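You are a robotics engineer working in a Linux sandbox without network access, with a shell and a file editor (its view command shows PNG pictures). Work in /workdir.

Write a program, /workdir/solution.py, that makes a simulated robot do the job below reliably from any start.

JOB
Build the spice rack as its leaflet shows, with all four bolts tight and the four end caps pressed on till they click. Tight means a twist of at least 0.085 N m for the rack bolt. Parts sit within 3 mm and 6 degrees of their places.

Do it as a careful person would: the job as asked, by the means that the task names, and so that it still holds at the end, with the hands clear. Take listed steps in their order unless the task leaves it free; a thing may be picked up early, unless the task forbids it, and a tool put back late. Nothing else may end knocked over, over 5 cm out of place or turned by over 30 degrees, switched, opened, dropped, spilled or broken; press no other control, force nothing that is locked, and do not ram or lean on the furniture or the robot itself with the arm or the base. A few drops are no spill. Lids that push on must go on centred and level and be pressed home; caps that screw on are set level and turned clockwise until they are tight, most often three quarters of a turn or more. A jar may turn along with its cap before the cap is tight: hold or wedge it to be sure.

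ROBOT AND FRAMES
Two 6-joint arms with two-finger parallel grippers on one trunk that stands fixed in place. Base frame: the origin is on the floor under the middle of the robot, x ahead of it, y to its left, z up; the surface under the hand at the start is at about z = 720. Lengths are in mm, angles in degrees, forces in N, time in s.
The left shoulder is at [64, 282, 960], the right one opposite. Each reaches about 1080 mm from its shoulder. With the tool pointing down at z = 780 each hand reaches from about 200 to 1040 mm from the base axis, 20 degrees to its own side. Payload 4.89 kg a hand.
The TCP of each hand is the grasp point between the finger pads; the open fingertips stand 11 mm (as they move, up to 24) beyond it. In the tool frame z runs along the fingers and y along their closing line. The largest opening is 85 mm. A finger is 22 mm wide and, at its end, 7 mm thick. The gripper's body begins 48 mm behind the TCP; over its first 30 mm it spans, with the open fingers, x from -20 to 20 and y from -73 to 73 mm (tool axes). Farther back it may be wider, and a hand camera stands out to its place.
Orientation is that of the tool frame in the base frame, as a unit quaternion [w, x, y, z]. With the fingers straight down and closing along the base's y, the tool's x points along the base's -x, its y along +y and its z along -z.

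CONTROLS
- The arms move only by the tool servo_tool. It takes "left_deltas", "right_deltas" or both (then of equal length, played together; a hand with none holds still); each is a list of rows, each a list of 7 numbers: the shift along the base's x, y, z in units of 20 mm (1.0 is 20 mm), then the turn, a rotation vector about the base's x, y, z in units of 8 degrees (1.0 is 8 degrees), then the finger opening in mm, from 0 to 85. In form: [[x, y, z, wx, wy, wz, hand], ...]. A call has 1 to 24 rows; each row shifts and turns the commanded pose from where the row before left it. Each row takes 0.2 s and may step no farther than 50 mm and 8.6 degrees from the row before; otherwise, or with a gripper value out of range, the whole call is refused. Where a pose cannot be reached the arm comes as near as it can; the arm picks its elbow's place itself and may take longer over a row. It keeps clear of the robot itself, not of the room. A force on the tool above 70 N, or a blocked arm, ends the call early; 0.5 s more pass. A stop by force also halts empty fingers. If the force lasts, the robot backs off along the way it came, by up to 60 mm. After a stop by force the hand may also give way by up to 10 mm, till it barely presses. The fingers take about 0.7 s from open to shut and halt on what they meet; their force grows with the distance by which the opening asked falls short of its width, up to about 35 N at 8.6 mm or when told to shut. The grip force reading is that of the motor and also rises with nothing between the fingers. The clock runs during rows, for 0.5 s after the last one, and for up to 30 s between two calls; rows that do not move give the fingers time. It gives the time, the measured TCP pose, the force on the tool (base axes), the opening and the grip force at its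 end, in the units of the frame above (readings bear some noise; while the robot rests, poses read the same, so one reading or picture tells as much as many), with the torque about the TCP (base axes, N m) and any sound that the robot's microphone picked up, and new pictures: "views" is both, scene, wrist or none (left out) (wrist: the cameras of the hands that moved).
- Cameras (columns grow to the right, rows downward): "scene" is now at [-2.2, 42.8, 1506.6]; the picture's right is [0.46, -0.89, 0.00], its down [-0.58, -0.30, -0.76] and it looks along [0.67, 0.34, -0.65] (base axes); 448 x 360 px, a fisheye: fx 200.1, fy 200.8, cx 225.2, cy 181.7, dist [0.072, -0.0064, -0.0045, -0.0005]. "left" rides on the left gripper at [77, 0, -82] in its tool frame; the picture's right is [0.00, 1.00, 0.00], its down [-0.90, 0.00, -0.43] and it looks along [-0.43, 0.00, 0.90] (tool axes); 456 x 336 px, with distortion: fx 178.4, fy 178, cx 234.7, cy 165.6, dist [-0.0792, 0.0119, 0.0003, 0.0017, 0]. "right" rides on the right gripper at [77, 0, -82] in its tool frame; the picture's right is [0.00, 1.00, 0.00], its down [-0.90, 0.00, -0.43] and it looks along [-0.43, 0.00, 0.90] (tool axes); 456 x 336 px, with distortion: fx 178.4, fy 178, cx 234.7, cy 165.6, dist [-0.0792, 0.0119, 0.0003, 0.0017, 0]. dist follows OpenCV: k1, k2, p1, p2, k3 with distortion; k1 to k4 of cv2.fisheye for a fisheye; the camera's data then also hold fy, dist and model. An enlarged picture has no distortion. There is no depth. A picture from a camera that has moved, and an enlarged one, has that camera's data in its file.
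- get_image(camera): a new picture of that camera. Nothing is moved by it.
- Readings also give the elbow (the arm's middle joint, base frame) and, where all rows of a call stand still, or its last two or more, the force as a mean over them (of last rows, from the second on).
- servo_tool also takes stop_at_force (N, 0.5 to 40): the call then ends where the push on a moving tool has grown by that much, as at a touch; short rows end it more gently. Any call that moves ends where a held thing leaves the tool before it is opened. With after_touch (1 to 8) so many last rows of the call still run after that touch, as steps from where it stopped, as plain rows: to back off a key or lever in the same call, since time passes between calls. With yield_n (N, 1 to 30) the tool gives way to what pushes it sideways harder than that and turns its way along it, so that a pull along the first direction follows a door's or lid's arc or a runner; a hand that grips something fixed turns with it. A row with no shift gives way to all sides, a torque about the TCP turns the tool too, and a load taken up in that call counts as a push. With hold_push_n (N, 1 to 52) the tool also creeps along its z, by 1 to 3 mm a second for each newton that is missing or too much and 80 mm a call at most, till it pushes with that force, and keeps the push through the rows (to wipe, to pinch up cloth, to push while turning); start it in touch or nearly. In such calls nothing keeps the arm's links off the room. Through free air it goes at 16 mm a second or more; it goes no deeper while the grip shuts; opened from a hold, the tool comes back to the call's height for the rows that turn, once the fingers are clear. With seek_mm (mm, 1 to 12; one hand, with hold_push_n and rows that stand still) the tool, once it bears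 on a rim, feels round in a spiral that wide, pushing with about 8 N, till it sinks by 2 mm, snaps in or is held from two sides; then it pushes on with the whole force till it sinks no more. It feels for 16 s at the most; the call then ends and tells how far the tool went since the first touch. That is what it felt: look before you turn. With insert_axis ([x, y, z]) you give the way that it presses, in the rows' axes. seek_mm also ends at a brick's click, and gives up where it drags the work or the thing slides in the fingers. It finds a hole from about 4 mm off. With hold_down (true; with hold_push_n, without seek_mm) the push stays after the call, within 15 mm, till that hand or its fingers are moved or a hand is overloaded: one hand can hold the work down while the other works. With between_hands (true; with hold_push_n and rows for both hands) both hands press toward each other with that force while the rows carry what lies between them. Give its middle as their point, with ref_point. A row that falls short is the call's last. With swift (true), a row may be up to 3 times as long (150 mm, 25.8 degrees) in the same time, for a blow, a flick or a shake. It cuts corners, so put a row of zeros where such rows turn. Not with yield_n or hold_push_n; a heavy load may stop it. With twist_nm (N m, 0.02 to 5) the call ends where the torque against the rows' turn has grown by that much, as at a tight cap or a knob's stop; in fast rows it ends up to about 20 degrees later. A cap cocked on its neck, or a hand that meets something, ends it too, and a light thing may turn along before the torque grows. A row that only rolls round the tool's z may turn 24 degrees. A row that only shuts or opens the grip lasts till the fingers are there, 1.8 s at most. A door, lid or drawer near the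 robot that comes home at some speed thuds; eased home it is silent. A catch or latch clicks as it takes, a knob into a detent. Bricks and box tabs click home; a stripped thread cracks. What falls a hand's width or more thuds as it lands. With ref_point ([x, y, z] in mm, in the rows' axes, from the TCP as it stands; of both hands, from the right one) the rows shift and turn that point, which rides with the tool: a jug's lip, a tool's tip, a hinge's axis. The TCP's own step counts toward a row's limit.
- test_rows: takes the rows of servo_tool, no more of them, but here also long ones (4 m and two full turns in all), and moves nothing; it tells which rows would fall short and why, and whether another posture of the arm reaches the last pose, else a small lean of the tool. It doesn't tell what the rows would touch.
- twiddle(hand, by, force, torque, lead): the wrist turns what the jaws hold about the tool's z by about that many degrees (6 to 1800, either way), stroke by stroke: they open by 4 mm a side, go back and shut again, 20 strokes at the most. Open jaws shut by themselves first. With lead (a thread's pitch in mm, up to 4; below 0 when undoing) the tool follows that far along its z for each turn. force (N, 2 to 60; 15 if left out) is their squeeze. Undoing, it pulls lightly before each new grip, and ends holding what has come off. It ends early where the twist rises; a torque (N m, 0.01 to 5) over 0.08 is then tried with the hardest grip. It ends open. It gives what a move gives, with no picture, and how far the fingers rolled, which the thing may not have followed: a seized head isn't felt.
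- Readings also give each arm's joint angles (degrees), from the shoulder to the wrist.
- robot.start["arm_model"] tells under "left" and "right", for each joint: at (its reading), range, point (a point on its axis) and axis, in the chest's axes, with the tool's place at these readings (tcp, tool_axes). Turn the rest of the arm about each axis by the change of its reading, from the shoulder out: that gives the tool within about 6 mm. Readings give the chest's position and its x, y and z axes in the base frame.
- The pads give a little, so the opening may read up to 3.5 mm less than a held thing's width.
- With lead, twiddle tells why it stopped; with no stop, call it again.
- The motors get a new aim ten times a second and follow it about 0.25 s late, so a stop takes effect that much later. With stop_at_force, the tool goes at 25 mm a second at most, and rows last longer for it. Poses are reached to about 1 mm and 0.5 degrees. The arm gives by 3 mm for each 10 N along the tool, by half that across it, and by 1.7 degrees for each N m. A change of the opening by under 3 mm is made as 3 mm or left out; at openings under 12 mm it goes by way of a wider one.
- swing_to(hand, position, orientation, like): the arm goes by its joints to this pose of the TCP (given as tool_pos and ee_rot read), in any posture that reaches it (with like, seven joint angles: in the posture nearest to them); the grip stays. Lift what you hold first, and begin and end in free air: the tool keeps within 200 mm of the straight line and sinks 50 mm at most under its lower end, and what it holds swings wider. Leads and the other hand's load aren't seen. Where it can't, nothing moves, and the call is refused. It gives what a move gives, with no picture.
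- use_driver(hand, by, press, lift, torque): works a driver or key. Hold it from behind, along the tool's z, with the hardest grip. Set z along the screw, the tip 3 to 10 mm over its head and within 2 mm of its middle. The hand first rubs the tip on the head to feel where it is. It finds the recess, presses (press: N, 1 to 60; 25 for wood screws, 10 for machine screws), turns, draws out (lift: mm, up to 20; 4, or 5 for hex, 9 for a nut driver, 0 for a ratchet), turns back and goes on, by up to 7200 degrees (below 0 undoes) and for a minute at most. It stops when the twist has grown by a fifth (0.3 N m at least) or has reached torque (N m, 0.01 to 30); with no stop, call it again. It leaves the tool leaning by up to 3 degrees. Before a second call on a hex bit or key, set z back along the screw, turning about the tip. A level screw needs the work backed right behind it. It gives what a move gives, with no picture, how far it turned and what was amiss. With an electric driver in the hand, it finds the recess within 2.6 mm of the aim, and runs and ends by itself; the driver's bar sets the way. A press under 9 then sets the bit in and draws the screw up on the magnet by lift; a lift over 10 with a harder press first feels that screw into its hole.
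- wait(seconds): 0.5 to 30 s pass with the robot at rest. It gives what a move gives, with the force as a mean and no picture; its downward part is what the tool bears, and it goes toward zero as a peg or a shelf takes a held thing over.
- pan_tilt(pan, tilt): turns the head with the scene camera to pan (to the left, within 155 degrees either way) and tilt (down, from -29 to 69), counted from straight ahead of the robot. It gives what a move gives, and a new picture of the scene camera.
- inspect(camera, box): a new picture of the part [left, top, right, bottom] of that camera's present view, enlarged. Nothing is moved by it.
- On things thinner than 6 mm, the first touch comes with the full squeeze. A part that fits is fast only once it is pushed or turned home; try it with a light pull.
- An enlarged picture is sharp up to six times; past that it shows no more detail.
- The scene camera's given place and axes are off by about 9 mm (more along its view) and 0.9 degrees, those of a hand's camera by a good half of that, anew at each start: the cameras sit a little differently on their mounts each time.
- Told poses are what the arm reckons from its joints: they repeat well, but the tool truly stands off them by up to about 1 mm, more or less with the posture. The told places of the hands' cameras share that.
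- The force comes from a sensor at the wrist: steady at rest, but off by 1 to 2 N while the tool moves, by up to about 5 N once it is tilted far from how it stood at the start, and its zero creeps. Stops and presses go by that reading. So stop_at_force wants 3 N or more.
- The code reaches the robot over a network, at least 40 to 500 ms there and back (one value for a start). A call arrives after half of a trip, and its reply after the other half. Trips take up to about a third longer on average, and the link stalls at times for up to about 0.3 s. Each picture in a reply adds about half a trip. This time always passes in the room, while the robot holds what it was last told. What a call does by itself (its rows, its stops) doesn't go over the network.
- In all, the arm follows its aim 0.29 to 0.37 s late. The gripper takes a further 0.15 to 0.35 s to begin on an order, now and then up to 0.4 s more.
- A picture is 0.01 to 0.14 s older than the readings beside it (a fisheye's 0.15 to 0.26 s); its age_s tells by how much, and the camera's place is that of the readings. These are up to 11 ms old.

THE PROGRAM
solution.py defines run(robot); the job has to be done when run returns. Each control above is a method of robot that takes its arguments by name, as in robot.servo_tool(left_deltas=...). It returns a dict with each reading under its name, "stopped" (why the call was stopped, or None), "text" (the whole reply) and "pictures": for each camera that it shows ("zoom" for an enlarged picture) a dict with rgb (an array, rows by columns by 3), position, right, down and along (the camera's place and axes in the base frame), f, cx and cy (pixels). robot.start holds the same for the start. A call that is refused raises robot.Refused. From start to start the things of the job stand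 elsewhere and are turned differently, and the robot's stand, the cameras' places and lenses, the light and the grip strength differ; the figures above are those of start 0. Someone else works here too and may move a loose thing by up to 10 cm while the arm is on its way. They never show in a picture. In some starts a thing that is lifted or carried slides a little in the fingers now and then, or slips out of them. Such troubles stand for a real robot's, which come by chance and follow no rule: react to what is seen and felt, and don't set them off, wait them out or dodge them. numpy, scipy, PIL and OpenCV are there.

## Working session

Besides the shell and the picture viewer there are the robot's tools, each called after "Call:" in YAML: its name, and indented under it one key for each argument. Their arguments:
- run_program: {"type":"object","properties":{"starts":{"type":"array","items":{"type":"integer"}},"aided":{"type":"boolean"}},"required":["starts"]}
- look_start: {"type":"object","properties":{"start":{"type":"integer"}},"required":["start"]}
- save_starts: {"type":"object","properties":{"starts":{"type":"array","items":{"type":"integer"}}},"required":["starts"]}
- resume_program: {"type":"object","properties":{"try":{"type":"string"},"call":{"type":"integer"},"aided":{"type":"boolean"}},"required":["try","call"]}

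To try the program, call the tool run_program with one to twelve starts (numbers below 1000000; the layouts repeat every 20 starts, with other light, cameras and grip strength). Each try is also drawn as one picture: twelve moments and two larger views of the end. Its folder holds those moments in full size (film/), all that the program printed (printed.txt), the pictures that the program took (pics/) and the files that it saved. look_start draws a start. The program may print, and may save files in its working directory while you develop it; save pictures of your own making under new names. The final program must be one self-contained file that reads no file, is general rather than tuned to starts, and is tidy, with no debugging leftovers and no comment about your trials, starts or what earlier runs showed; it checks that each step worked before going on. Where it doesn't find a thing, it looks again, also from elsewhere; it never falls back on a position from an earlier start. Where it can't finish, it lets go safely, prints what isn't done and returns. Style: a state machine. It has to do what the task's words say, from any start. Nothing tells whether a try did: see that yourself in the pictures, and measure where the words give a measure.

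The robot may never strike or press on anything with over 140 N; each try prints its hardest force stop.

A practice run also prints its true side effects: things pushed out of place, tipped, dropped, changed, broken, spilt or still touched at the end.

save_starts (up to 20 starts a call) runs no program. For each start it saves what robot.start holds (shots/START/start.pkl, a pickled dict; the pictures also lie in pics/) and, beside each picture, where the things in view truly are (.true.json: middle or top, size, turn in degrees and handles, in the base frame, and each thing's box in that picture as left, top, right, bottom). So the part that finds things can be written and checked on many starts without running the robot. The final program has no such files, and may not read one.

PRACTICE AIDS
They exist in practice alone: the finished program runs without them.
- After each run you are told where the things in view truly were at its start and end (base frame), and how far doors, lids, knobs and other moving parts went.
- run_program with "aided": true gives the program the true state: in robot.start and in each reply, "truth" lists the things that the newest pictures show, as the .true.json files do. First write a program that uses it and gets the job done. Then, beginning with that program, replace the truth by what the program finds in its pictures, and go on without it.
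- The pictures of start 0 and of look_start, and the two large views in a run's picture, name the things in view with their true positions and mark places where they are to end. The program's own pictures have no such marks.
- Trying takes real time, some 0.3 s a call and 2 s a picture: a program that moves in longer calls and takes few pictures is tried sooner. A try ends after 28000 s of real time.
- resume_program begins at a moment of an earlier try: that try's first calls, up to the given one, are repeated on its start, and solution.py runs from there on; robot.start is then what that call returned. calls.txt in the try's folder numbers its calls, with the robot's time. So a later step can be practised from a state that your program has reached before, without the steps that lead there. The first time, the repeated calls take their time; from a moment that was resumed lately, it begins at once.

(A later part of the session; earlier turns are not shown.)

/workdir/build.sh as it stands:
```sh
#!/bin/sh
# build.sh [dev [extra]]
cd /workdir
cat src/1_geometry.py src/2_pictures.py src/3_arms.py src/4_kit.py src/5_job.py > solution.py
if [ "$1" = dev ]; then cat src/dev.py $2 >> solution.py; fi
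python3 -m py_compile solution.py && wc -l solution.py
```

```bash
cd /workdir && cat src/5_job.py src/dev.py
```

```text
# ---------------------------------------------------------------- the work

CLEAR_HEIGHT = 228.0
TIGHT_TORQUE = 0.14
TRIES = [(0, 0, 0), (1, 0, 0), (-1, 0, 0), (0, 1, 0), (0, -1, 0), (0, 0, 1), (0, 0, -1), (2, 0, 0), (-2, 0, 0)]
CALIBRATION_VIEWS = [(40, 0, 170, 0), (0, 30, 170, 90), (0, 0, 75, 90), (20, 80, 75, 0), (77, 0, 75, 0),
                     (20, -80, 75, 0), (0, 0, 75, -90), (0, -30, 170, -90)]


@dataclass
class Plan:
    """An arm's way with a part: the grasp, and how the part is counted as turned at its start and its goal."""
    arm: Arm
    part: Part
    grasp: Pose
    start: Pose
    goal: Pose


class Builder:
    """The state machine. Each state is a method that returns the next state."""

    def __init__(self, robot):
        self.robot = robot
        self.arms = [Arm(robot, "left"), Arm(robot, "right")]
        self.arm = None
        self.board = self.rack = None
        self.parts = []
        self.jobs = leaflet()
        self.failures = 0
        self.plan = None
        self.held = None

    def run(self):
        state = self.find_kit
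        while state:
            try:
                state = state()
            except (Trouble, self.robot.Refused) as trouble:
                state = self.after_trouble(trouble)

    @property
    def job(self):
        return self.jobs[0]

    # ------------------------------------------------------------ room and reach

    def place_of(self, part):
        return self.rack @ part.seat if part.seat else part.pose

    def clearance(self, tool, opening, without=None):
        """The least distance of the hand from the known things."""
        things = [(self.board, FIXTURES)]
        things += [(self.place_of(part), part.kind.boxes) for part in self.parts if part is not without]
        points = tool(hand_points(round(opening)))
        least = math.inf
        for pose, boxes in things:
            local = pose.inverse()(points)
            for box in boxes:
                least = min(least, np.maximum(box[0] - local, local - box[-1]).max(1).min())
        return least

    def use(self, arm):
        """Let this arm work, with the other one out of its way."""
        if self.arm not in (None, arm):
            self.park(self.arm)
        self.arm = arm

    def park(self, arm):
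        arm.travel(hand_at(380, math.copysign(640, arm.links.shoulder[1]), 315), 315)

    def nearer_arm(self, pose):
        return max(self.arms, key=lambda arm: arm.slack(hand_at(*pose.pos)))

    def overlook(self, centre, heading, height):
        """Bring the camera over a point, with the picture's columns along the heading or against it."""
        headings = sorted({wrap(heading), wrap(heading + 180)}, key=abs)
        for rise in range(0, 200, 25):
            for yaw in (yaw for yaw in headings if abs(yaw) < 110):
                tool = self.arm.leaning(Pose(centre, yaw=yaw) @ hand_at(60, 0, height + rise - 82), centre)
                if min(self.clearance(tool.shifted(z=z), self.arm.grip) for z in (0, 40, 80)) > 12:
                    return self.arm.travel(tool, CLEAR_HEIGHT)
        raise Trouble("there is no room to look")

    def holds(self, arm, kind, pose, grasp):
        """The turns at which the arm reaches the part so grasped, with their costs, cheapest first."""
        found = []
        for alike in kind.alike:
            tool = pose @ alike @ grasp
            if abs(tool.yaw) < 110 and (slack := arm.slack(tool.shifted(z=kind.entry + 25))) > 4:
                cost = 0.25 * tool.tilt + 0.01 * tool.tilt ** 2 + 0.01 * abs(tool.yaw - 1) + 0.3 * max(0, 25 - slack)
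                found.append((cost, alike))
        return sorted(found, key=lambda hold: hold[0])

    def choose_plan(self, parts, goal, arms):
        """The least strained way to bring one of the parts to the goal without touching anything else."""
        kind = parts[0].kind

        def first_clear(holds, part, pose, grasp, opening):
            for cost, alike in holds:
                tool = pose @ alike @ grasp
                if all(self.clearance(tool.shifted(z=z), opening, part) > 0.3 for z in (0, 20, 45, 80)):
                    return cost, alike
            return math.inf, None

        options = []
        for arm, lean in itertools.product(arms, kind.leans):
            grasp = kind.grasp(lean)
            goals = self.holds(arm, kind, goal, grasp)
            for part in parts if goals else ():
                if starts := self.holds(arm, kind, part.pose, grasp):
                    extra = 0.002 * np.linalg.norm(part.pose.pos - goal.pos) + 3 * (not arm.calibrated)
                    options.append((starts[0][0] + goals[0][0] + extra, extra, arm, part, grasp, starts, goals))
        best = (math.inf, None)
        for bound, extra, arm, part, grasp, starts, goals in sorted(options, key=lambda option: option[0]):
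            if bound >= best[0]:
                break
            start_cost, start = first_clear(starts, part, part.pose, grasp, kind.opening)
            goal_cost, end = first_clear(goals, part, goal, grasp, kind.width + 5)
            if start_cost + goal_cost + extra < best[0]:
                best = (start_cost + goal_cost + extra, Plan(arm, part, grasp, start, end))
        if best[1] is None:
            raise Trouble(f"no arm can bring a {kind.name} to its seat")
        return best[1]

    # ------------------------------------------------------------ seeing

    def survey_rack(self):
        """Measure where the rack stands, by the marks of the present job."""
        spot, marks = self.job.spot, np.array(self.job.marks, float)
        ends = [end for end in (marks[marks[:, 1] < 0], marks[marks[:, 1] > 0]) if len(end)]
        for reach, rise in ((6, 0), (25, 40), (110, 130)):
            self.overlook(self.rack(marks.mean(0)), self.rack.yaw, 90 + 50 * len(ends) + rise)
            if reach > 6:
                view = self.arm.look(self.rack(marks), reach + 10)
                pose, score = search_marks(view, spot, marks, self.rack, reach, reach / 4)[0]
                if score < 0.5:
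                    continue
                self.rack = pose
                self.overlook(self.rack(marks.mean(0)), self.rack.yaw, 90 + 50 * len(ends))
            seen = [sightings(self.arm.look(self.rack(end), 16), spot, end, self.rack, 6) for end in ends]
            if all(seen) and sum(map(len, seen)) >= max(2, 0.6 * len(marks)):
                pose, miss = fit_marks(sum(seen, []), self.rack)
                if miss < 0.8:
                    self.rack = pose
                    return
        raise Trouble("the rack is not seen")

    def align_board(self):
        """The base lies in its fixture, so the board and the stock on it lie as the base does."""
        for part in self.parts:
            if not part.seen:
                part.pose = self.rack @ self.board.inverse() @ part.pose
        self.board = self.rack

    def view_of(self, kind, pose, reach):
        """Look at the place of a part, with its length across the picture."""
        marks = pose(kind.marks)
        self.overlook(pose.pos, pose.yaw + (90 if kind.lever > 60 else 0), 135 + 0.5 * kind.lever + 1.3 * reach)
        return self.arm.look(marks, 22 + reach)

    def measure(self, kind, outline, view, guess, reach):
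        """The level pose near the guess at which the picture shows the part, or None."""
        turns = min(10.0, math.degrees(reach / kind.lever)) if kind.lever else 0
        pose, share = fit_outline(view, outline, guess, (reach, reach, 0, 0, 0, turns), kind.lever or 1)
        return pose if share > 0.6 else None

    def search(self, part):
        """Look round for a part that is not where it was."""
        kind = part.kind
        others = [self.place_of(other).pos for other in self.parts if other.kind is kind and other is not part]
        for dx, dy in ((0, 0), (-80, 0), (0, 100), (0, -100), (80, 0)):
            centre = part.pose.shifted(dx, dy)
            view = self.view_of(kind, centre, 110)
            for pose, score in search_marks(view, kind.spot, kind.marks, centre, 120, 90):
                pose = self.measure(kind, kind.on_board, view, pose, 4) if score > 0.35 else None
                if pose and all(np.linalg.norm(pose.pos - other) > 12 for other in others):
                    return pose
        return None

    # ------------------------------------------------------------ states

    def find_kit(self):
        for arm in self.arms:
            self.park(arm)
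        for pan, tilt in ((0, 48), (15, 42), (-15, 42), (0, 58)):
            height, width = self.robot.pan_tilt(pan=pan, tilt=tilt)["pictures"]["scene"]["rgb"].shape[:2]
            box = [round(v) for v in (0.12 * width, 0.22 * height, 0.88 * width, 0.78 * height)]
            view = View(self.robot.inspect(camera="scene", box=box)["pictures"]["zoom"], BOARD_HEIGHT)
            pose, score = find_board(view)
            if score > 0.5:
                self.board = self.rack = pose
                self.parts = [Part(kind, pose @ place) for kind, place in STOCK]
                self.use(self.arms[0])
                return self.calibrate
        raise Trouble("the kit is not seen")

    def calibrate(self):
        """Measure how the camera sits on the hand and how high the board is, at the rings of a side frame."""
        arm, rings = self.arm, np.array(FRAME.marks, float)
        frame = max((part for part in self.parts if part.kind is FRAME),
                    key=lambda part: arm.slack(hand_at(*self.place_of(part).pos)))
        guess, seen, values = self.place_of(frame), [], np.zeros(10)

        def placed(v):
            return guess @ Pose(v[6:9], yaw=v[9])

        def misses(v):
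            points = placed(v)(rings)
            return np.concatenate([(View(picture, arm.level, v[:6]).on_level(pixels, points[0, 2]) - points)[:, :2]
                                   for picture, pixels in seen]).ravel()

        def solve(height_weight):
            weights = np.array([0.02, 0.02, 0.02, 0.2, 0.2, 0.2, 0.003, 0.003, height_weight, 0.01])
            v = least_squares(lambda v: np.r_[misses(v), weights * v], values, loss="soft_l1", f_scale=0.3).x
            arm.mount = v[:6]
            return v

        arm.grip = 85.0
        for x, y, z, yaw in CALIBRATION_VIEWS:
            pose = placed(values)
            arm.travel(arm.leaning(pose @ hand_at(x, y, z, yaw), pose.pos), 0 if seen else CLEAR_HEIGHT)
            reach = 30 if len(seen) < 2 else 12
            view = arm.look(pose(rings), reach + 8)
            found, score = max((search_marks(view, RING, rings, pose.shifted(z=dz), reach, 6)[0]
                                for dz in range(-12, 13, 4)), key=lambda result: result[1])
            pairs = sightings(view, RING, rings, found)
            if len(pairs) == 2:
                seen.append((view.picture, view.project([point for _, point in pairs])))
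                values = solve(0.02)
            elif not seen:
                frame.pose = self.search(frame) or frame.pose
                raise Trouble("the side frame is not where it was")
        if len(seen) < len(CALIBRATION_VIEWS) - 1 or np.abs(misses(values)).max() > 1.5:
            arm.mount = np.zeros(6)
            raise Trouble("the pictures of the side frame do not agree")
        arm.grip = 10.0
        top = placed(values) @ tips_at(0, 0, 0)
        arm.move(top.shifted(z=70), top.shifted(z=14))
        if not arm.feel_down(top.pos[2] - 20):
            raise Trouble("the side frame is not felt")
        felt = arm.pose.pos[2] - tip_reach(0) - guess.pos[2]
        arm.move(top.shifted(z=70), step=20)
        arm.level += felt
        arm.aim = arm.aim.shifted(z=-felt)
        values[8] = 0
        frame.pose, frame.seen = placed(solve(100.0)), True
        arm.calibrated = True
        return self.next_job

    def next_job(self):
        if not self.jobs:
            return self.finish
        if self.job.action != "fit":
            self.use(self.nearer_arm(self.rack @ self.job.seat))
        else:
            parts = [part for part in self.parts if part.kind is self.job.kind and not part.seat and not part.lost]
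            if not parts:
                return self.finish
            self.plan = self.choose_plan(parts, self.rack @ self.job.seat, self.arms)
            self.use(self.plan.arm)
        if not self.arm.calibrated:
            return self.calibrate
        self.arm.grip = self.job.kind.opening
        self.survey_rack()
        if not any(part.seat for part in self.parts):
            self.align_board()
        return {"fit": self.find_part, "tighten": self.tighten, "press": self.press}[self.job.action]

    def job_done(self):
        self.jobs.pop(0)
        self.failures = 0
        return self.next_job

    def find_part(self):
        part, kind = self.plan.part, self.job.kind
        pose = self.measure(kind, kind.on_board, self.view_of(kind, part.pose, 0), part.pose, 7)
        if pose is None:
            pose = self.search(part)
            part.pose, part.lost = pose or part.pose, pose is None
            raise Trouble(f"a {kind.name} is not where it was")
        part.pose, part.seen = pose, True
        self.plan = self.choose_plan([part], self.rack @ self.job.seat, [self.arm])
        return self.pick

    def pick(self):
        arm, plan, kind = self.arm, self.plan, self.job.kind
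        start = plan.part.pose @ plan.start
        tool = start @ plan.grasp
        tool = tool @ Pose((0, 0, tip_reach(0) - tip_reach(kind.width)))
        above = tool.shifted(z=kind.depth + (20 if kind is SHELF else 7))
        arm.grip = kind.opening
        arm.travel(above, CLEAR_HEIGHT)
        arm.settle(above, 0.5, kind.lever)
        if arm.feel_down(tool.pos[2], 5, 3) and arm.pose.pos[2] > tool.pos[2] + 1.5:
            raise Trouble(f"the fingers do not get down round the {kind.name}")
        if not -3.5 < arm.set_grip(0) - kind.width < 2:
            raise Trouble(f"the fingers did not shut on the {kind.name}")
        nominal = tool.inverse() @ start
        error = nominal.inverse() @ arm.pose.inverse() @ start
        self.held = nominal @ nudge(np.r_[error.pos, turn_vector(error.rot)] * (1, 0, 1, 0, 1, 0))
        arm.move(arm.aim.shifted(z=25), step=8)
        return self.carry

    def carry(self):
        kind = self.job.kind
        tool = self.rack @ self.job.seat @ self.plan.goal @ self.held.inverse()
        self.arm.travel(tool.shifted(z=kind.entry + 25), CLEAR_HEIGHT + kind.hang - kind.depth)
        return self.insert

    def check_hold(self):
        """Measure where the part sits along the fingers."""
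        kind, tool = self.job.kind, self.arm.pose
        guess = tool @ self.held
        view = self.arm.look(guess(kind.in_hand), 14)
        pose, share = fit_outline(view, kind.on_rack, guess, (4, 0, 0, 0, 0, 0), 1)
        if share > 0.4:
            self.held = tool.inverse() @ pose

    def insert(self):
        arm, kind = self.arm, self.job.kind
        for number, (along, across, twist) in enumerate(TRIES):
            if twist and kind.lever < 30:
                continue
            self.check_hold()
            offset = Pose((1.1 * along, 1.1 * across, 0), yaw=math.degrees(twist / max(kind.lever, 1)))
            tool = self.rack @ self.job.seat @ offset @ self.plan.goal @ self.held.inverse()
            above = tool.shifted(z=kind.entry + (10 if number else 5))
            arm.move(above)
            arm.settle(above, 0.35, kind.lever)
            arm.feel_down(tool.pos[2] - 3, 6)
            if arm.pose.pos[2] - tool.pos[2] < 2.5:
                return self.release
            arm.move(above.shifted(z=10), step=10)
        raise Trouble(f"the {kind.name} does not go into its seat")

    def let_go(self):
        self.held = None
        self.arm.set_grip(min(85.0, self.job.kind.width + 5))
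        self.arm.move(self.arm.aim.shifted(z=25), step=10)

    def release(self):
        self.let_go()
        self.plan.part.pose = self.rack @ self.job.seat
        self.plan.part.seat = self.job.seat
        return self.check_seat

    def check_seat(self):
        kind, seat = self.job.kind, self.rack @ self.job.seat
        pose = self.measure(kind, kind.on_rack, self.view_of(kind, seat, 0), seat, 5)
        if pose is None or np.linalg.norm(pose.pos - seat.pos) > 3:
            print(f"the {kind.name} is not seen in its seat")
        return self.job_done

    def tighten(self):
        """Turn the bolt down with the fingers till the wrist feels the torque."""
        arm = self.arm
        seat = self.rack @ self.job.seat
        head = self.measure(BOLT, BOLT.on_rack, self.view_of(BOLT, seat, 0), seat, 3)
        if head is None:
            raise Trouble("the bolt is not seen in its hole")
        tool = head @ tips_at(0, 0, -BOLT.depth)
        lowest = tool.pos[2] - BOLT_TRAVEL + 0.4
        arm.travel(tool.shifted(z=12), CLEAR_HEIGHT)
        arm.settle(tool.shifted(z=12))
        if arm.feel_down(tool.pos[2], 4, 2) and arm.pose.pos[2] > tool.pos[2] + 1.5:
            raise Trouble("the fingers do not get down round the bolt")
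        rolled, tight = 0.0, False
        while not tight and rolled < 3600:
            reply = arm.twiddle(by=1800, lead=1.0, torque=TIGHT_TORQUE)
            rolled += max(reply["fingers rolled"], 200)
            tight = "rose to the torque" in (reply["stopped"] or "")
            height = max(lowest, tool.pos[2] - rolled / 360)
            if not tight and arm.pose.pos[2] > height + 1:
                arm.feel_down(height)
        arm.move(arm.aim.shifted(z=55), step=15)
        gap = self.touch(seat) + BOLT_TRAVEL
        arm.move(arm.aim.shifted(z=50), step=15)
        if not tight or gap > 1.5:
            raise Trouble("the bolt is not tight")
        return self.job_done

    def touch(self, place):
        """Feel for a top with the shut fingertips; gives its height over the place."""
        arm = self.arm
        tool = arm.leaning(place @ tips_at(0, 0, 0), place.pos, 15)
        arm.grip = 0.0
        arm.travel(tool.shifted(z=40), CLEAR_HEIGHT if np.linalg.norm((arm.aim.pos - tool.pos)[:2]) > 10 else 0)
        arm.move(tool.shifted(z=10))
        arm.feel_down(tool.pos[2] - 12)
        return arm.pose.pos[2] - tool.pos[2]

    def press(self):
        """Push on the cap with the shut fingertips till it clicks."""
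        arm = self.arm
        gap = self.touch(self.rack @ self.job.seat)
        if abs(gap) > 3:
            raise Trouble("the cap is not felt in its post")
        zero, clicked = arm.read("ft_force")[2], False
        while not clicked and arm.read("ft_force")[2] - zero < 52 and arm.aim.pos[2] > arm.pose.pos[2] - 50:
            if arm.play([arm.aim.shifted(z=-2), arm.aim.shifted(z=-4), arm.aim.shifted(z=-4)]):
                break
            clicked = "heard:" in arm.reply["text"]
        arm.move(arm.pose.shifted(z=25), step=10)
        if not clicked:
            raise Trouble("the cap did not click")
        return self.job_done

    def after_trouble(self, trouble):
        print(f"trouble: {trouble}")
        self.failures += 1
        if isinstance(trouble, Slipped):
            self.held = None
        if self.failures > 12:
            return None
        if self.board is None:
            return self.find_kit if self.failures < 3 else self.finish
        return self.put_back if self.held else self.back_off

    def back_off(self):
        arm = self.arm
        arm.aim = arm.pose
        arm.set_grip(min(85.0, max(arm.read("opening") + 5, 12)))
        arm.move(arm.drawn_in(arm.aim.shifted(z=40)), step=10)
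        return self.next_job if self.failures <= 6 else self.finish

    def put_back(self):
        """Lay the part down where it was taken, to take it anew."""
        arm, kind = self.arm, self.job.kind
        tool = self.plan.part.pose @ self.plan.start @ self.held.inverse()
        arm.travel(tool.shifted(z=25), CLEAR_HEIGHT + kind.hang - kind.depth)
        arm.settle(tool.shifted(z=25), 0.4, kind.lever)
        arm.feel_down(tool.pos[2] - 3, 5)
        self.let_go()
        return self.next_job if self.failures <= 6 else self.finish

    def finish(self):
        if self.arm:
            self.park(self.arm)
        for job in self.jobs:
            print(f"not done: {job.action} the {job.kind.name} at {job.seat.pos[:2].round()} of the rack")
        if not self.jobs:
            print("the spice rack is built")


def run(robot):
    Builder(robot).run()


# ================================================================ development wrapper (never in the final file)
import pickle, time as _time, os
np.set_printoptions(precision=2, suppress=True, linewidth=200)
_LOG = open('log.txt', 'w')
_S = {'time': 0, 'truth': [], 'n': 0, 'b': None, 'state': '', 'pic': 0, 'moved': {}}
_NAMES = {'slat': 'bamboo slat', 'side frame': 'side frame', 'upper shelf': 'upper shelf', 'bolt': 'rack bolt', 'guard rod': 'guard rod', 'end cap': 'end cap'}
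_MID = {'slat': -7, 'side frame': -42, 'upper shelf': 3.3, 'bolt': -8.5, 'guard rod': 0, 'end cap': -9.3}
def log(*a): print('%4.0f #%d' % (_S['time'], _S['n']), *a, file=_LOG, flush=True)
def fmt(p): return '%s y%.2f' % (p.pos, p.yaw) if p is not None else 'None'
def tru(kind, pose):
    c = pose((0, 0, _MID[kind.name])) + (0, 0, 735)
    ts = [t for t in _S['truth'] if t['name'] == _NAMES[kind.name]]
    if not ts: return ''
    t = min(ts, key=lambda t: np.linalg.norm(np.array(t['centre']) - c))
    return 'T-d %s yaw %s tilt %s' % (np.round(np.array(t['centre']) - c, 1), t['yaw'], t['tilt'])
class _Robot:
    def __init__(s, r): s.r = r; s.start = r.start; s.Refused = r.Refused
    def __getattr__(s, name):
        f = getattr(s.r, name)
        def call(**k):
            rep = f(**k); _S['n'] += 1
            _S['time'] = rep.get('time', _S['time'])
            if rep.get('truth') and name == 'inspect': _S['truth'] = rep['truth']
            if 'heard' in rep.get('text', ''): log('   ', [l for l in rep['text'].split('\n') if 'heard' in l])
            if name == 'twiddle': log('    twiddle', rep['fingers rolled'], rep['strokes'], rep['stopped'], rep[k['hand'] + '_tool_pos'])
            elif rep.get('stopped') and 'as much as was asked' not in rep['stopped']: log('    STOP', rep['stopped'][:150])
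            if name == 'inspect':
                _S['pic'] += 1
            return rep
        return call
def _wrap(cls, name, after):
    f = getattr(cls, name)
    def g(self, *a, **k):
        before = (self.held, self.rack) if cls is Builder else None
        r = f(self, *a, **k); after(self, r, a, before); return r
    g.__name__ = name
    setattr(cls, name, g)
_fo = fit_outline
_REC = []
def fit_outline(view, solids, guess, reach, lever):
    r = _fo(view, solids, guess, reach, lever); _S['share'] = r[1]; _S['view'] = view
    b = _S['b']
    _REC.append(dict(pic=_S['pic'], state=_S['state'], kind=b.job.kind.name, cam=(view.camera.pos, view.camera.rot), guess=(guess.pos, guess.rot), fit=(r[0].pos, r[0].rot), share=r[1], tool=(b.arm.pose.pos, b.arm.pose.rot), truth=tru(b.job.kind, r[0])))
    return r
_fm = fit_marks
def fit_marks(pairs, pose):
    r = _fm(pairs, pose); _S['marks'] = 'n%d miss %.2f' % (len(pairs), r[1]); return r
_fb = find_board
def find_board(view):
    r = _fb(view); log('board', fmt(r[0]), '%.2f' % r[1]); return r
_wrap(Builder, 'survey_rack', lambda s, r, a, b: log('  rack', fmt(s.rack), _S['marks'], 'tilt %.0f' % s.arm.pose.tilt))
_wrap(Builder, 'measure', lambda s, r, a, b: log('  measure', a[0].name, 'p%d' % _S['pic'], None if r is None else fmt(a[3].inverse() @ r), 'share %.2f' % _S['share'], tru(a[0], r or a[3])))
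_wrap(Builder, 'check_hold', lambda s, r, a, b: log('  hold p%d' % _S['pic'], (b[0].inverse() @ s.held).pos, turn_vector((b[0].inverse() @ s.held).rot)[1].round(1), 'share %.2f' % _S['share'], tru(s.job.kind, s.arm.pose @ s.held)))
_wrap(Builder, 'touch', lambda s, r, a, b: log('  touch %.2f' % r))
_wrap(Builder, 'calibrate', lambda s, r, a, b: log('  mount', s.arm.side, s.arm.mount, 'level %.2f' % s.arm.level))
_wrap(Builder, 'find_part', lambda s, r, a, b: log('  plan', s.arm.side, *('y%.0f t%.0f s%.0f' % (t.yaw, t.tilt, s.arm.slack(t)) for t in (s.plan.part.pose @ s.plan.start @ s.plan.grasp, s.rack @ s.job.seat @ s.plan.goal @ s.plan.grasp))))
def _feel(s, r, a, b):
    if _S['state'] in ('insert', 'put_back'):
        log('    feel', r, 'gap %.1f' % (s.pose.pos[2] - a[0] - 3), 'o', s.read('opening'), 'F', s.read('ft_force'), 'T', s.read('torque'))
_wrap(Arm, 'feel_down', _feel)
def _settled(s, r, a, b):
    if _S['state'] == 'insert': log('    settled', (s.pose.pos - a[0].pos)[:2], '%.2f' % wrap(s.pose.yaw - a[0].yaw))
_wrap(Arm, 'settle', _settled)
def run(robot):
    r = _Robot(robot)
    b = _S['b'] = Builder(r)
    state = b.find_kit
    if 'SETUP' in globals(): state = SETUP(b) or state
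    try:
        while state:
            _S['state'] = state.__name__
            if state.__name__ == 'next_job' and b.jobs:
                log('JOB', b.job.action, b.job.kind.name, b.job.seat.pos)
                if 'STOP_AT' in globals() and STOP_AT(b): break
            try:
                state = state()
            except (Trouble, robot.Refused) as trouble:
                log('TROUBLE in', _S['state'], trouble)
                state = b.after_trouble(trouble)
    finally:
        pickle.dump(_REC, open('rec.pkl', 'wb'))
        log('END jobs left', len(b.jobs), 'cpu %.0f' % _time.process_time())
```

```bash
cd /workdir && ./build.sh dev && nproc
```

```text
1195 solution.py
2
```

Call:
run_program:
  starts: [0,9]
  aided: true

```text
start 0: the program ran to its end; ended at 729 s after 383 calls; force stops 0; side effects: none; picture: runs/021_start0/film.png
truly, at the start (base frame, mm): bamboo slat middle [545.0, 375.0, 748.0], turned -90.0 degrees; bamboo slat middle [581.0, 375.0, 748.0], turned -90.0 degrees; bamboo slat middle [617.0, 375.0, 748.0], turned -90.0 degrees; bamboo slat middle [653.0, 375.0, 748.0], turned -90.0 degrees; bamboo slat middle [689.0, 375.0, 748.0], turned -90.0 degrees; side frame middle [782.0, 430.0, 815.0], turned -90.0 degrees; guard rod middle [690.0, -120.0, 754.0], turned 0.0 degrees; side frame middle [782.0, 340.0, 815.0], turned -90.0 degrees; guard rod middle [690.0, -160.0, 754.0], turned 0.0 degrees; upper shelf middle [570.0, 80.0, 755.0], turned -90.0 degrees; end cap middle [555.0, -222.0, 748.0], turned -90.0 degrees; end cap middle [603.0, -222.0, 748.0], turned -90.0 degrees; end cap middle [651.0, -222.0, 748.0], turned -90.0 degrees; end cap middle [699.0, -222.0, 748.0], turned -90.0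 degrees; red hex key middle [780.0, -255.0, 787.0], turned 0.0 degrees; spice rack base middle [710.0, 80.0, 750.0], turned -90.0 degrees
truly, at the end (base frame, mm): bamboo slat middle [677.0, 80.0, 755.0], turned -90.0 degrees; bamboo slat middle [710.0, 81.0, 755.0], turned -90.0 degrees; bamboo slat middle [744.0, 80.0, 755.0], turned -90.0 degrees; bamboo slat middle [653.0, 375.0, 748.0], turned -90.0 degrees; bamboo slat middle [689.0, 375.0, 748.0], turned -90.0 degrees; side frame middle [710.0, 216.0, 823.0], turned -90.0 degrees; guard rod middle [690.0, -120.0, 754.0], turned 0.0 degrees; side frame middle [710.0, -54.0, 823.0], turned -90.0 degrees; guard rod middle [690.0, -160.0, 754.0], turned 0.0 degrees; upper shelf middle [709.0, 80.0, 872.0], turned -90.0 degrees; end cap middle [555.0, -222.0, 748.0], turned -90.0 degrees; end cap middle [603.0, -222.0, 748.0], turned -90.0 degrees; rack bolt middle [728.0, -54.0, 871.0], turned -89.0 degrees; end cap middle [651.0, -222.0, 748.0], turned -90.0 degrees; rack bolt middle [655.0, -285.0, 749.0], turned -90.0 degrees; end cap middle [699.0, -222.0, 748.0], turned -90.0 degrees
trouble: the part left the fingers
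trouble: the side frame does not go into its seat
trouble: the part left the fingers
trouble: a upper shelf is not where it was
trouble: the side frame is not where it was
trouble: the side frame is not where it was
trouble: the side frame is not where it was
trouble: the side frame is not where it was
trouble: the side frame is not where it was
trouble: the side frame is not where it was
trouble: the side frame is not where it was
not done: fit the bolt at [ -18. -135.] of the rack
not done: tighten the bolt at [ 18. 135.] of the rack
not done: tighten the bolt at [-18. 135.] of the rack
not done: tighten the bolt at [  18. -135.] of the rack
not done: tighten the bolt at [ -18. -135.] of the rack
not done: fit the slat at [17.  0.] of the rack
not done: fit the slat at [-17.   0.] of the rack
not done: fit the guard rod at [50.  0.] of the rack
not done: fit the guard rod at [-50.   0.] of the rack
not done: fit the end cap at [ 50. 135.] of the rack
not done: fit the end cap at [-50. 135.] of the rack
not done: press the end cap at [ 50. 135.] of the rack
not done: press the end cap at [-50. 135.] of the rack
not done: fit the end cap at [  50. -135.] of the rack
not done: fit the end cap at [ -50. -135.] of the rack
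not done: press the end cap at [  50. -135.] of the rack
not done: press the end cap at [ -50. -135.] of the rack

start 9: the program ran to its end; ended at 144 s after 89 calls; force stops 0; side effects: none; picture: runs/021_start9/film.png
truly, at the start (base frame, mm): bamboo slat middle [645.0, 225.0, 748.0], turned -90.0 degrees; bamboo slat middle [681.0, 225.0, 748.0], turned -90.0 degrees; bamboo slat middle [717.0, 225.0, 748.0], turned -90.0 degrees; bamboo slat middle [753.0, 225.0, 748.0], turned -90.0 degrees; bamboo slat middle [789.0, 225.0, 748.0], turned -90.0 degrees; side frame middle [882.0, 280.0, 815.0], turned -90.0 degrees; guard rod middle [790.0, -270.0, 754.0], turned 0.0 degrees; side frame middle [882.0, 190.0, 815.0], turned -90.0 degrees; guard rod middle [790.0, -310.0, 754.0], turned 0.0 degrees; upper shelf middle [670.0, -70.0, 755.0], turned -90.0 degrees; rack bolt middle [650.0, -435.0, 749.0], turned -90.0 degrees; end cap middle [655.0, -372.0, 748.0], turned -90.0 degrees; rack bolt middle [685.0, -435.0, 749.0], turned -90.0 degrees; end cap middle [703.0, -372.0, 748.0], turned -90.0 degrees; rack bolt middle [720.0, -435.0, 749.0], turned -90.0 degrees; end cap middle [751.0, -372.0, 748.0], turned -90.0 degrees
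truly, at the end (base frame, mm): bamboo slat middle [645.0, 225.0, 748.0], turned -90.0 degrees; bamboo slat middle [681.0, 225.0, 748.0], turned -90.0 degrees; bamboo slat middle [717.0, 225.0, 748.0], turned -90.0 degrees; bamboo slat middle [753.0, 225.0, 748.0], turned -90.0 degrees; bamboo slat middle [789.0, 225.0, 748.0], turned -90.0 degrees; side frame middle [882.0, 280.0, 815.0], turned -90.0 degrees; guard rod middle [790.0, -270.0, 754.0], turned 0.0 degrees; side frame middle [882.0, 190.0, 815.0], turned -90.0 degrees; guard rod middle [790.0, -310.0, 754.0], turned 0.0 degrees; upper shelf middle [670.0, -70.0, 755.0], turned -90.0 degrees; end cap middle [799.0, -372.0, 748.0], turned -90.0 degrees
trouble: the right arm did not get to [851. 228. 224.]
trouble: the right arm did not get to [851. 228. 225.]
trouble: the right arm did not get to [851. 228. 224.]
trouble: the right arm did not get to [851. 228. 224.]
trouble: the right arm did not get to [851. 228. 224.]
trouble: the right arm did not get to [851. 228. 225.]
trouble: the right arm did not get to [852. 229. 224.]
not done: fit the slat at [34.  0.] of the rack
not done: fit the slat at [0. 0.] of the rack
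not done: fit the slat at [-34.   0.] of the rack
not done: fit the side frame at [   0. -135.] of the rack
not done: fit the side frame at [  0. 135.] of the rack
not done: fit the upper shelf at [0. 0.] of the rack
not done: fit the bolt at [ 18. 135.] of the rack
not done: fit the bolt at [-18. 135.] of the rack
not done: fit the bolt at [  18. -135.] of the rack
not done: fit the bolt at [ -18. -135.] of the rack
not done: tighten the bolt at [ 18. 135.] of the rack
not done: tighten the bolt at [-18. 135.] of the rack
not done: tighten the bolt at [  18. -135.] of the rack
not done: tighten the bolt at [ -18. -135.] of the rack
not done: fit the slat at [17.  0.] of the rack
not done: fit the slat at [-17.   0.] of the rack
not done: fit the guard rod at [50.  0.] of the rack
not done: fit the guard rod at [-50.   0.] of the rack
not done: fit the end cap at [ 50. 135.] of the rack
not done: fit the end cap at [-50. 135.] of the rack
not done: press the end cap at [ 50. 135.] of the rack
not done: press the end cap at [-50. 135.] of the rack
not done: fit the end cap at [  50. -135.] of the rack
not done: fit the end cap at [ -50. -135.] of the rack
not done: press the end cap at [  50. -135.] of the rack
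not done: press the end cap at [ -50. -135.] of the rack
```

```bash
cd /workdir && cat runs/021_start0/log.txt; echo; cat runs/021_start9/log.txt; ls runs/021_start0 runs/021_start0/film
```

```text
   8 #4 board [694.43  76.67   0.  ] y-2.00 0.65
  46 #23   mount left [-5.48 -1.58 -7.13 -0.06 -0.66  0.26] level 735.20
  46 #23 JOB fit slat [34.  0. 27.]
  56 #31   rack [709.7   80.93   0.  ] y-0.05 n6 miss 0.37 tilt 0
  62 #33   measure slat p15 [-0.3   0.04  0.  ] y-0.02 share 1.00 T-d [ 0.1 -0.7  0. ] yaw -90.0 tilt 0
  62 #33   plan left y90 t0 s371 y90 t0 s160
  84 #43   hold p16 [-0.34 -0.    0.  ] 0.0 share 1.00 T-d [-0.4  0.   0.5] yaw -90.0 tilt 0
  92 #48     settled [ 0.01 -0.32] 0.21
  96 #49     feel True gap 0.3 o 18.0 F [0.0, -0.2, 1.3] T [0.07, 0.01, 0.04]
 105 #53   measure slat p17 [0.19 0.26 0.  ] y0.19 share 1.00 T-d [ 0.6 -0.1  0. ] yaw -90.0 tilt 0
 105 #53 JOB fit slat [ 0.  0. 27.]
 109 #56   rack [709.8   80.81   0.  ] y-0.04 n4 miss 0.31 tilt 0
 114 #58   measure slat p20 [-0.23  0.3   0.  ] y-0.02 share 1.00 T-d [ 0.3 -0.8  0. ] yaw -90.0 tilt 0
 114 #58   plan left y90 t0 s408 y90 t0 s190
 132 #65   hold p21 [-0.3 -0.  -0. ] -0.0 share 1.00 T-d [-0.2  0.2  0.7] yaw -90.0 tilt 0
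 135 #67     settled [-0.19  0.1 ] -0.12
 139 #68     feel True gap -0.1 o 18.0 F [-0.6, -0.3, 1.5] T [0.03, -0.05, 0.05]
 148 #72   measure slat p22 [ 0.6  -0.11  0.  ] y-0.17 share 1.00 T-d [ 0.1 -0.4  0. ] yaw -90.0 tilt 0
 148 #72 JOB fit slat [-34.   0.  27.]
 151 #75   rack [710.    80.96   0.  ] y-0.07 n2 miss 0.28 tilt 0
 156 #77   measure slat p25 [-0.3   0.26  0.  ] y-0.05 share 1.00 T-d [ 0.3 -0.8  0. ] yaw -90.0 tilt 0
 156 #77   plan left y90 t0 s444 y90 t0 s221
 172 #83   hold p26 [-0.38  0.    0.  ] -0.0 share 1.00 T-d [-0.3  0.1  0.3] yaw -90.0 tilt 0
 178 #86     settled [ 0.11 -0.2 ] 0.23
 182 #87     feel True gap -0.2 o 18.0 F [0.2, -0.1, 1.3] T [-0.04, 0.05, 0.04]
 191 #91   measure slat p27 [-0.3   0.15  0.  ] y-0.00 share 1.00 T-d [ 0.2 -0.7  0. ] yaw -90.0 tilt 0
 191 #91 JOB fit side frame [   0. -135.  130.]
 194 #94   rack [709.71  80.94   0.  ] y-0.06 n6 miss 0.41 tilt 0
 198 #96   measure side frame p30 [-0.19  0.04  0.  ] y0.04 share 1.00 T-d [ 0.3 -0.9  0. ] yaw -90.0 tilt 0
 198 #96   plan left y-0 t0 s186 y-0 t0 s107
 214 #104     STOP stopped in row 5 (left hand): the held thing left the tool; the commanded pose is now the measured one
 214 #104 TROUBLE in pick the part left the fingers
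 217 #106 JOB fit side frame [   0. -135.  130.]
 221 #109   rack [709.78  81.03   0.  ] y-0.02 n6 miss 0.42 tilt 0
 225 #111   measure side frame p33 [-0.56  0.19  0.  ] y-0.17 share 1.00 T-d [-0.2 -0.1  0. ] yaw -90.0 tilt 0
 225 #111   plan left y-0 t0 s187 y-0 t0 s107
 240 #117   hold p34 [0.79 0.   0.  ] -0.0 share 0.54 T-d [-0.4 -0.8  0.7] yaw -90.0 tilt 0
 244 #119     settled [-0.06 -0.33] 0.13
 249 #120     feel True gap -0.2 o 18.8 F [0.2, -0.1, -0.7] T [0.0, -0.06, 0.02]
 254 #124   measure side frame p35 [-0.11 -0.04  0.  ] y0.17 share 1.00 T-d [ 0.4 -1.   0. ] yaw -90.0 tilt 0
 254 #124 JOB fit side frame [  0. 135. 130.]
 258 #127   rack [709.6   80.75   0.  ] y-0.05 n6 miss 0.35 tilt 0
 263 #129   measure side frame p38 [0.26 0.07 0.  ] y0.00 share 1.00 T-d [ 0.2 -0.9  0. ] yaw -90.0 tilt 0
 263 #129   plan left y-0 t0 s190 y-0 t0 s229
 283 #139   hold p39 [-3.23 -0.   -0.  ] -0.0 share 0.54 T-d [ 3.1 -0.3 -3.4] yaw -90.0 tilt 0
 290 #143     settled [ 0.27 -0.15] -0.07
 292 #144     feel True gap 25.3 o 18.8 F [-0.3, -0.1, -1.3] T [0.03, -0.04, 0.02]
 294 #146   hold p40 [-0.15  0.    0.  ] 0.0 share 0.54 T-d [ 3.5 -0.3 -3.1] yaw -90.0 tilt 0
 302 #151     settled [ 0.02 -0.55] -0.30
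 304 #152     feel True gap 25.5 o 18.8 F [-0.1, -0.1, -1.2] T [0.01, 0.0, 0.01]
 306 #154   hold p41 [ 0.26 -0.    0.  ] -0.0 share 0.54 T-d [ 3.3  0.  -2.9] yaw -90.0 tilt 0
 314 #159     settled [0.38 0.35] 0.16
 320 #160     feel True gap 3.4 o 18.8 F [-0.8, -0.7, 1.3] T [0.13, -0.03, 0.03]
 322 #162   hold p42 [-0.75  0.   -0.  ] -0.0 share 0.59 T-d [ 3.4  0.1 -3.2] yaw -90.0 tilt 0
 326 #164     settled [ 0.33 -0.05] 0.16
 328 #165     feel True gap 25.3 o 18.8 F [-0.1, -0.2, -1.2] T [0.05, -0.02, 0.04]
 330 #167   hold p43 [-0.15  0.    0.  ] -0.0 share 0.57 T-d [ 3.2 -0.9 -3.4] yaw -90.0 tilt 0
 332 #168     settled [0.18 0.05] 0.16
 334 #169     feel True gap 25.6 o 18.8 F [0.0, -0.2, -1.6] T [0.04, 0.0, 0.01]
 336 #171   hold p44 [ 0.45 -0.    0.  ] -0.0 share 0.53 T-d [ 3.  -0.5 -3.4] yaw -90.0 tilt 0
 339 #173     settled [-0.07 -0.21] -0.30
 344 #174     feel True gap 4.3 o 19.2 F [-0.8, -0.3, 0.6] T [0.04, -0.03, 0.02]
 346 #176   hold p45 [-0.41  0.    0.  ] 0.0 share 0.60 T-d [ 2.9  0.3 -3.6] yaw -89.0 tilt 1
 353 #180     settled [0.22 0.02] 0.16
 358 #181     feel True gap 4.3 o 19.2 F [0.0, -0.3, -1.5] T [0.03, -0.05, 0.13]
 361 #183   hold p46 [0.19 0.   0.  ] -0.0 share 0.55 T-d [ 3.1 -0.5 -3.6] yaw -91.0 tilt 1
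 368 #187     settled [-0.2   0.25] -0.07
 373 #188     feel True gap 5.6 o 18.8 F [-0.2, 0.1, -1.4] T [-0.01, 0.03, 0.04]
 375 #190   hold p47 [0.15 0.   0.  ] 0.0 share 0.46 T-d [ 2.6  0.3 -3.5] yaw -90.0 tilt 2
 383 #195     settled [0.25 0.05] 0.16
 385 #196     feel True gap 26.4 o 18.8 F [0.0, -0.3, -1.7] T [0.07, 0.01, -0.01]
 387 #197 TROUBLE in insert the side frame does not go into its seat
 397 #200     feel True gap 5.1 o 18.8 F [-0.3, -0.3, -1.4] T [0.04, -0.03, 0.02]
 400 #202 JOB fit side frame [  0. 135. 130.]
 404 #205   rack [710.26  81.05   0.  ] y-0.25 n6 miss 0.42 tilt 0
 409 #207   measure side frame p50 [-0.23  0.37  0.  ] y-0.04 share 1.00 T-d [ 0.4 -0.3  0. ] yaw -90.0 tilt 0
 409 #207   plan left y-0 t0 s190 y-0 t0 s228
 423 #213   hold p51 [ 0.45 -0.    0.  ] 0.0 share 0.55 T-d [-0.1 -0.9 -0.4] yaw -91.0 tilt 0
 430 #217     settled [-0.03  0.25] -0.09
 435 #218     feel True gap -0.0 o 18.8 F [0.2, -0.6, -1.0] T [0.08, 0.0, 0.01]
 441 #222   measure side frame p52 [-0.34 -0.11  0.  ] y-0.04 share 1.00 T-d [0.5 0.1 0. ] yaw -90.0 tilt 0
 441 #222 JOB fit upper shelf [  0.   0. 133.]
 444 #225   rack [710.08  81.11   0.  ] y-0.26 n4 miss 0.13 tilt 0
 447 #227   measure upper shelf p55 [-0.11  0.11  0.  ] y0.10 share 1.00 T-d [ 0.4 -0.9 -0.3] yaw -90.0 tilt 0
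 447 #227   plan left y90 t0 s317 y90 t0 s173
 467 #234     ['heard: thud']
 467 #234     STOP stopped in row 9 (left hand): the held thing left the tool; the commanded pose is now the measured one
 467 #234 TROUBLE in carry the part left the fingers
 470 #236 JOB fit upper shelf [  0.   0. 133.]
 474 #239   rack [710.53  81.31   0.  ] y-0.13 n4 miss 0.13 tilt 0
 478 #241   measure upper shelf p58 None share 0.20 T-d [37.4 13.1  3.7] yaw -91.0 tilt 4
 480 #243   measure upper shelf p59 [ 0.22 -0.19  0.  ] y-0.21 share 1.00 T-d [ 1.2 -1.2  3.7] yaw -91.0 tilt 4
 480 #243 TROUBLE in find_part a upper shelf is not where it was
 484 #245 JOB fit upper shelf [  0.   0. 133.]
 486 #248   rack [710.55  81.35   0.  ] y-0.15 n4 miss 0.06 tilt 0
 490 #250   measure upper shelf p62 [-0.64 -0.26  0.  ] y0.16 share 0.93 T-d [ 1.  -0.5  3.7] yaw -91.0 tilt 4
 490 #250   plan left y89 t0 s293 y90 t0 s172
 506 #256   hold p63 [ 0.71 -0.    0.  ] 0.0 share 0.46 T-d [-0.5 -1.1  4.1] yaw -90.0 tilt 4
 508 #257     settled [-0.15 -0.03] -0.18
 516 #259     feel False gap -1.7 o 80.0 F [-0.2, -0.4, 2.4] T [0.22, 0.14, 0.02]
 525 #263   measure upper shelf p64 [0.71 0.79 0.  ] y-0.10 share 1.00 T-d [ 0.2 -1.1 -0.3] yaw -90.0 tilt 0
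 525 #263 JOB fit bolt [ 18.  135.  144.6]
 528 #266   rack [709.78  82.05   0.  ] y-0.28 n4 miss 0.40 tilt 0
 533 #268   measure bolt p67 [ 1.95 -0.34  0.  ] y-0.00 share 0.68 T-d [-1.3 -0.7  0.5] yaw -90.0 tilt 0
 533 #268   plan left y-0 t0 s46 y-0 t0 s204
 551 #276   hold p68 [-1.43 -0.   -0.  ] -0.0 share 0.79 T-d [0.3 0.1 0.6] yaw -90.0 tilt 2
 555 #278     settled [ 0.07 -0.05] -0.18
 558 #279     feel True gap 0.1 o 9.6 F [-0.1, -1.3, 1.7] T [0.08, -0.04, 0.02]
 563 #283   measure bolt p69 [-0.52 -0.45  0.  ] y0.00 share 0.77 T-d [ 0.1 -0.5 -0.1] yaw -91.0 tilt 0
 563 #283 JOB fit bolt [-18.  135.  144.6]
 566 #286   rack [709.07  81.96   0.  ] y-0.02 n4 miss 0.34 tilt 0
 571 #288   measure bolt p72 [ 1.8  -0.04  0.  ] y-0.00 share 0.71 T-d [-1.2 -1.   0.5] yaw -90.0 tilt 0
 571 #288   plan left y-0 t0 s67 y-0 t0 s239
 588 #295   hold p73 [-1.46 -0.   -0.  ] -0.0 share 0.64 T-d [0.2 0.4 0.9] yaw -90.0 tilt 0
 592 #297     settled [-0.11 -0.26] -0.10
 594 #298     feel False gap -0.1 o 8.4 F [-0.3, -2.2, 5.6] T [0.01, 0.02, 0.01]
 600 #302   measure bolt p74 [ 0.56 -0.45  0.  ] y0.00 share 0.68 T-d [ 0.3 -0.5 -0.1] yaw -90.0 tilt 0
 600 #302 JOB fit bolt [  18.  -135.   144.6]
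 603 #305   rack [709.04  81.89   0.  ] y-0.04 n4 miss 0.40 tilt 0
 608 #307   measure bolt p77 [ 2.4  -0.45  0.  ] y-0.00 share 0.66 T-d [-1.8 -0.6  0.5] yaw -90.0 tilt 0
 608 #307   plan left y-0 t0 s24 y-0 t0 s88
 626 #315   hold p78 [-1.57 -0.   -0.  ] 0.0 share 0.64 T-d [0.3 0.4 0.5] yaw -90.0 tilt 1
 631 #318     settled [-0.16  0.02] 0.15
 634 #319     feel False gap 0.7 o 8.4 F [2.2, -2.6, 5.8] T [0.0, -0.1, 0.02]
 640 #323   measure bolt p79 [ 0.6  -0.67  0.  ] y0.00 share 0.75 T-d [ 0.4 -0.2 -0.1] yaw -89.0 tilt 0
 640 #323 JOB fit bolt [ -18.  -135.   144.6]
 653 #328   measure side frame p81 None share 0.41 T-d [-6.7  7.   0. ] yaw -90.0 tilt 0
 653 #328   measure side frame p81 None share 0.40 T-d [-37.7   5.    0. ] yaw -90.0 tilt 0
 653 #328   measure side frame p81 None share 0.40 T-d [-37.7 -11.    0. ] yaw -90.0 tilt 0
 653 #328   measure side frame p81 None share 0.39 T-d [-27.7 -20.    0. ] yaw -90.0 tilt 0
 653 #328   measure side frame p81 None share 0.60 T-d [-3.7 -3.   0. ] yaw -90.0 tilt 0
 658 #332   measure side frame p83 None share 0.49 T-d [-10.7  13.    0. ] yaw -90.0 tilt 0
 658 #332   measure side frame p83 [0.45 0.19 0.  ] y1.33 share 0.62 T-d [-41.2   1.8   0. ] yaw -90.0 tilt 0
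 658 #332 TROUBLE in calibrate the side frame is not where it was
 661 #334 JOB fit bolt [ -18.  -135.   144.6]
 666 #338   measure side frame p85 [ 0.49 -0.11  0.  ] y-0.69 share 0.63 T-d [-2.9 -2.5  0. ] yaw -90.0 tilt 0
 666 #338 TROUBLE in calibrate the side frame is not where it was
 670 #340 JOB fit bolt [ -18.  -135.   144.6]
 674 #344   measure side frame p87 None share 0.42 T-d [-38.    5.1   0. ] yaw -90.0 tilt 0
 674 #344   measure side frame p87 None share 0.42 T-d [-37.8 -10.9   0. ] yaw -90.0 tilt 0
 674 #344   measure side frame p87 None share 0.51 T-d [-6.   6.4  0. ] yaw -90.0 tilt 0
 674 #344   measure side frame p87 None share 0.60 T-d [-3.9 -2.5  0. ] yaw -90.0 tilt 0
 674 #344   measure side frame p87 None share 0.38 T-d [-10.7 -16.6   0. ] yaw -90.0 tilt 0
 679 #348   measure side frame p89 None share 0.46 T-d [-10.2  13.4   0. ] yaw -90.0 tilt 0
 679 #348   measure side frame p89 None share 0.55 T-d [-34.2  15.1   0. ] yaw -90.0 tilt 0
 679 #348   measure side frame p89 [ 0.45 -0.11  0.  ] y-0.52 share 0.62 T-d [-41.5   1.2   0. ] yaw -90.0 tilt 0
 679 #348 TROUBLE in calibrate the side frame is not where it was
 682 #350 JOB fit bolt [ -18.  -135.   144.6]
 687 #354   measure side frame p91 None share 0.60 T-d [-2.6 -1.9  0. ] yaw -90.0 tilt 0
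 687 #354   measure side frame p91 None share 0.46 T-d [-29.5 -18.5   0. ] yaw -90.0 tilt 0
 689 #356   measure side frame p92 None share 0.38 T-d [-8.2  6.7  0. ] yaw -90.0 tilt 0
 691 #358   measure side frame p93 None share 0.52 T-d [-12.3  14.8   0. ] yaw -90.0 tilt 0
 691 #358   measure side frame p93 None share 0.51 T-d [-35.4  14.    0. ] yaw -90.0 tilt 0
 691 #358   measure side frame p93 None share 0.48 T-d [-6.6  8.5  0. ] yaw -90.0 tilt 0
 691 #358   measure side frame p93 None share 0.37 T-d [-26.1 -17.5   0. ] yaw -90.0 tilt 0
 691 #358   measure side frame p93 None share 0.38 T-d [-6.4 -5.6  0. ] yaw -90.0 tilt 0
 691 #358   measure side frame p93 None share 0.37 T-d [-25.1  18.5   0. ] yaw -90.0 tilt 0
 697 #362 TROUBLE in calibrate the side frame is not where it was
 700 #364 JOB fit bolt [ -18.  -135.   144.6]
 705 #368   measure side frame p97 [ 0.3  -0.19  0.  ] y0.47 share 0.63 T-d [-2.9 -2.7  0. ] yaw -90.0 tilt 0
 705 #368 TROUBLE in calibrate the side frame is not where it was
 709 #370 JOB fit bolt [ -18.  -135.   144.6]
 713 #374   measure side frame p99 None share 0.44 T-d [-38.    4.9   0. ] yaw -90.0 tilt 0
 713 #374   measure side frame p99 None share 0.46 T-d [-37.9 -11.1   0. ] yaw -90.0 tilt 0
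 713 #374   measure side frame p99 None share 0.49 T-d [-7.   7.2  0. ] yaw -90.0 tilt 0
 713 #374   measure side frame p99 None share 0.46 T-d [-27.8 -20.    0. ] yaw -90.0 tilt 0
 713 #374   measure side frame p99 [ 0.53 -0.38  0.  ] y0.69 share 0.62 T-d [-3.5 -2.4  0. ] yaw -90.0 tilt 0
 713 #374 TROUBLE in calibrate the side frame is not where it was
 717 #376 JOB fit bolt [ -18.  -135.   144.6]
 721 #380   measure side frame p101 None share 0.46 T-d [-5.7  6.6  0. ] yaw -90.0 tilt 0
 721 #380   measure side frame p101 None share 0.42 T-d [-37.6   4.9   0. ] yaw -90.0 tilt 0
 721 #380   measure side frame p101 [0.08 0.38 0.  ] y-0.47 share 0.62 T-d [-3.5 -2.7  0. ] yaw -90.0 tilt 0
 721 #380 TROUBLE in calibrate the side frame is not where it was
 729 #383 END jobs left 17 cpu 7

   8 #4 board [806.41 -85.5    0.  ] y-0.00 0.67
  38 #23   mount left [-0.43 -5.3   0.03 -0.06  0.24 -0.02] level 735.70
  38 #23 JOB fit slat [34.  0. 27.]
  56 #31 TROUBLE in calibrate the right arm did not get to [851. 228. 224.]
  58 #33 JOB fit slat [34.  0. 27.]
  69 #40 TROUBLE in calibrate the right arm did not get to [851. 228. 225.]
  71 #42 JOB fit slat [34.  0. 27.]
  82 #49 TROUBLE in calibrate the right arm did not get to [851. 228. 224.]
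  84 #51 JOB fit slat [34.  0. 27.]
  95 #58 TROUBLE in calibrate the right arm did not get to [851. 228. 224.]
  97 #60 JOB fit slat [34.  0. 27.]
 108 #67 TROUBLE in calibrate the right arm did not get to [851. 228. 224.]
 110 #69 JOB fit slat [34.  0. 27.]
 121 #76 TROUBLE in calibrate the right arm did not get to [851. 228. 225.]
 124 #78 JOB fit slat [34.  0. 27.]
 134 #85 TROUBLE in calibrate the right arm did not get to [852. 229. 224.]
 144 #89 END jobs left 26 cpu 3
runs/021_start0:
calls.txt
film
film.png
log.txt
pics
printed.txt
rec.pkl
solution.py

runs/021_start0/film:
00_0s.png
01_34s.png
02_62s.png
03_96s.png
04_132s.png
05_184s.png
06_228s.png
07_315s.png
08_393s.png
09_540s.png
10_635s.png
11_729s.png
```

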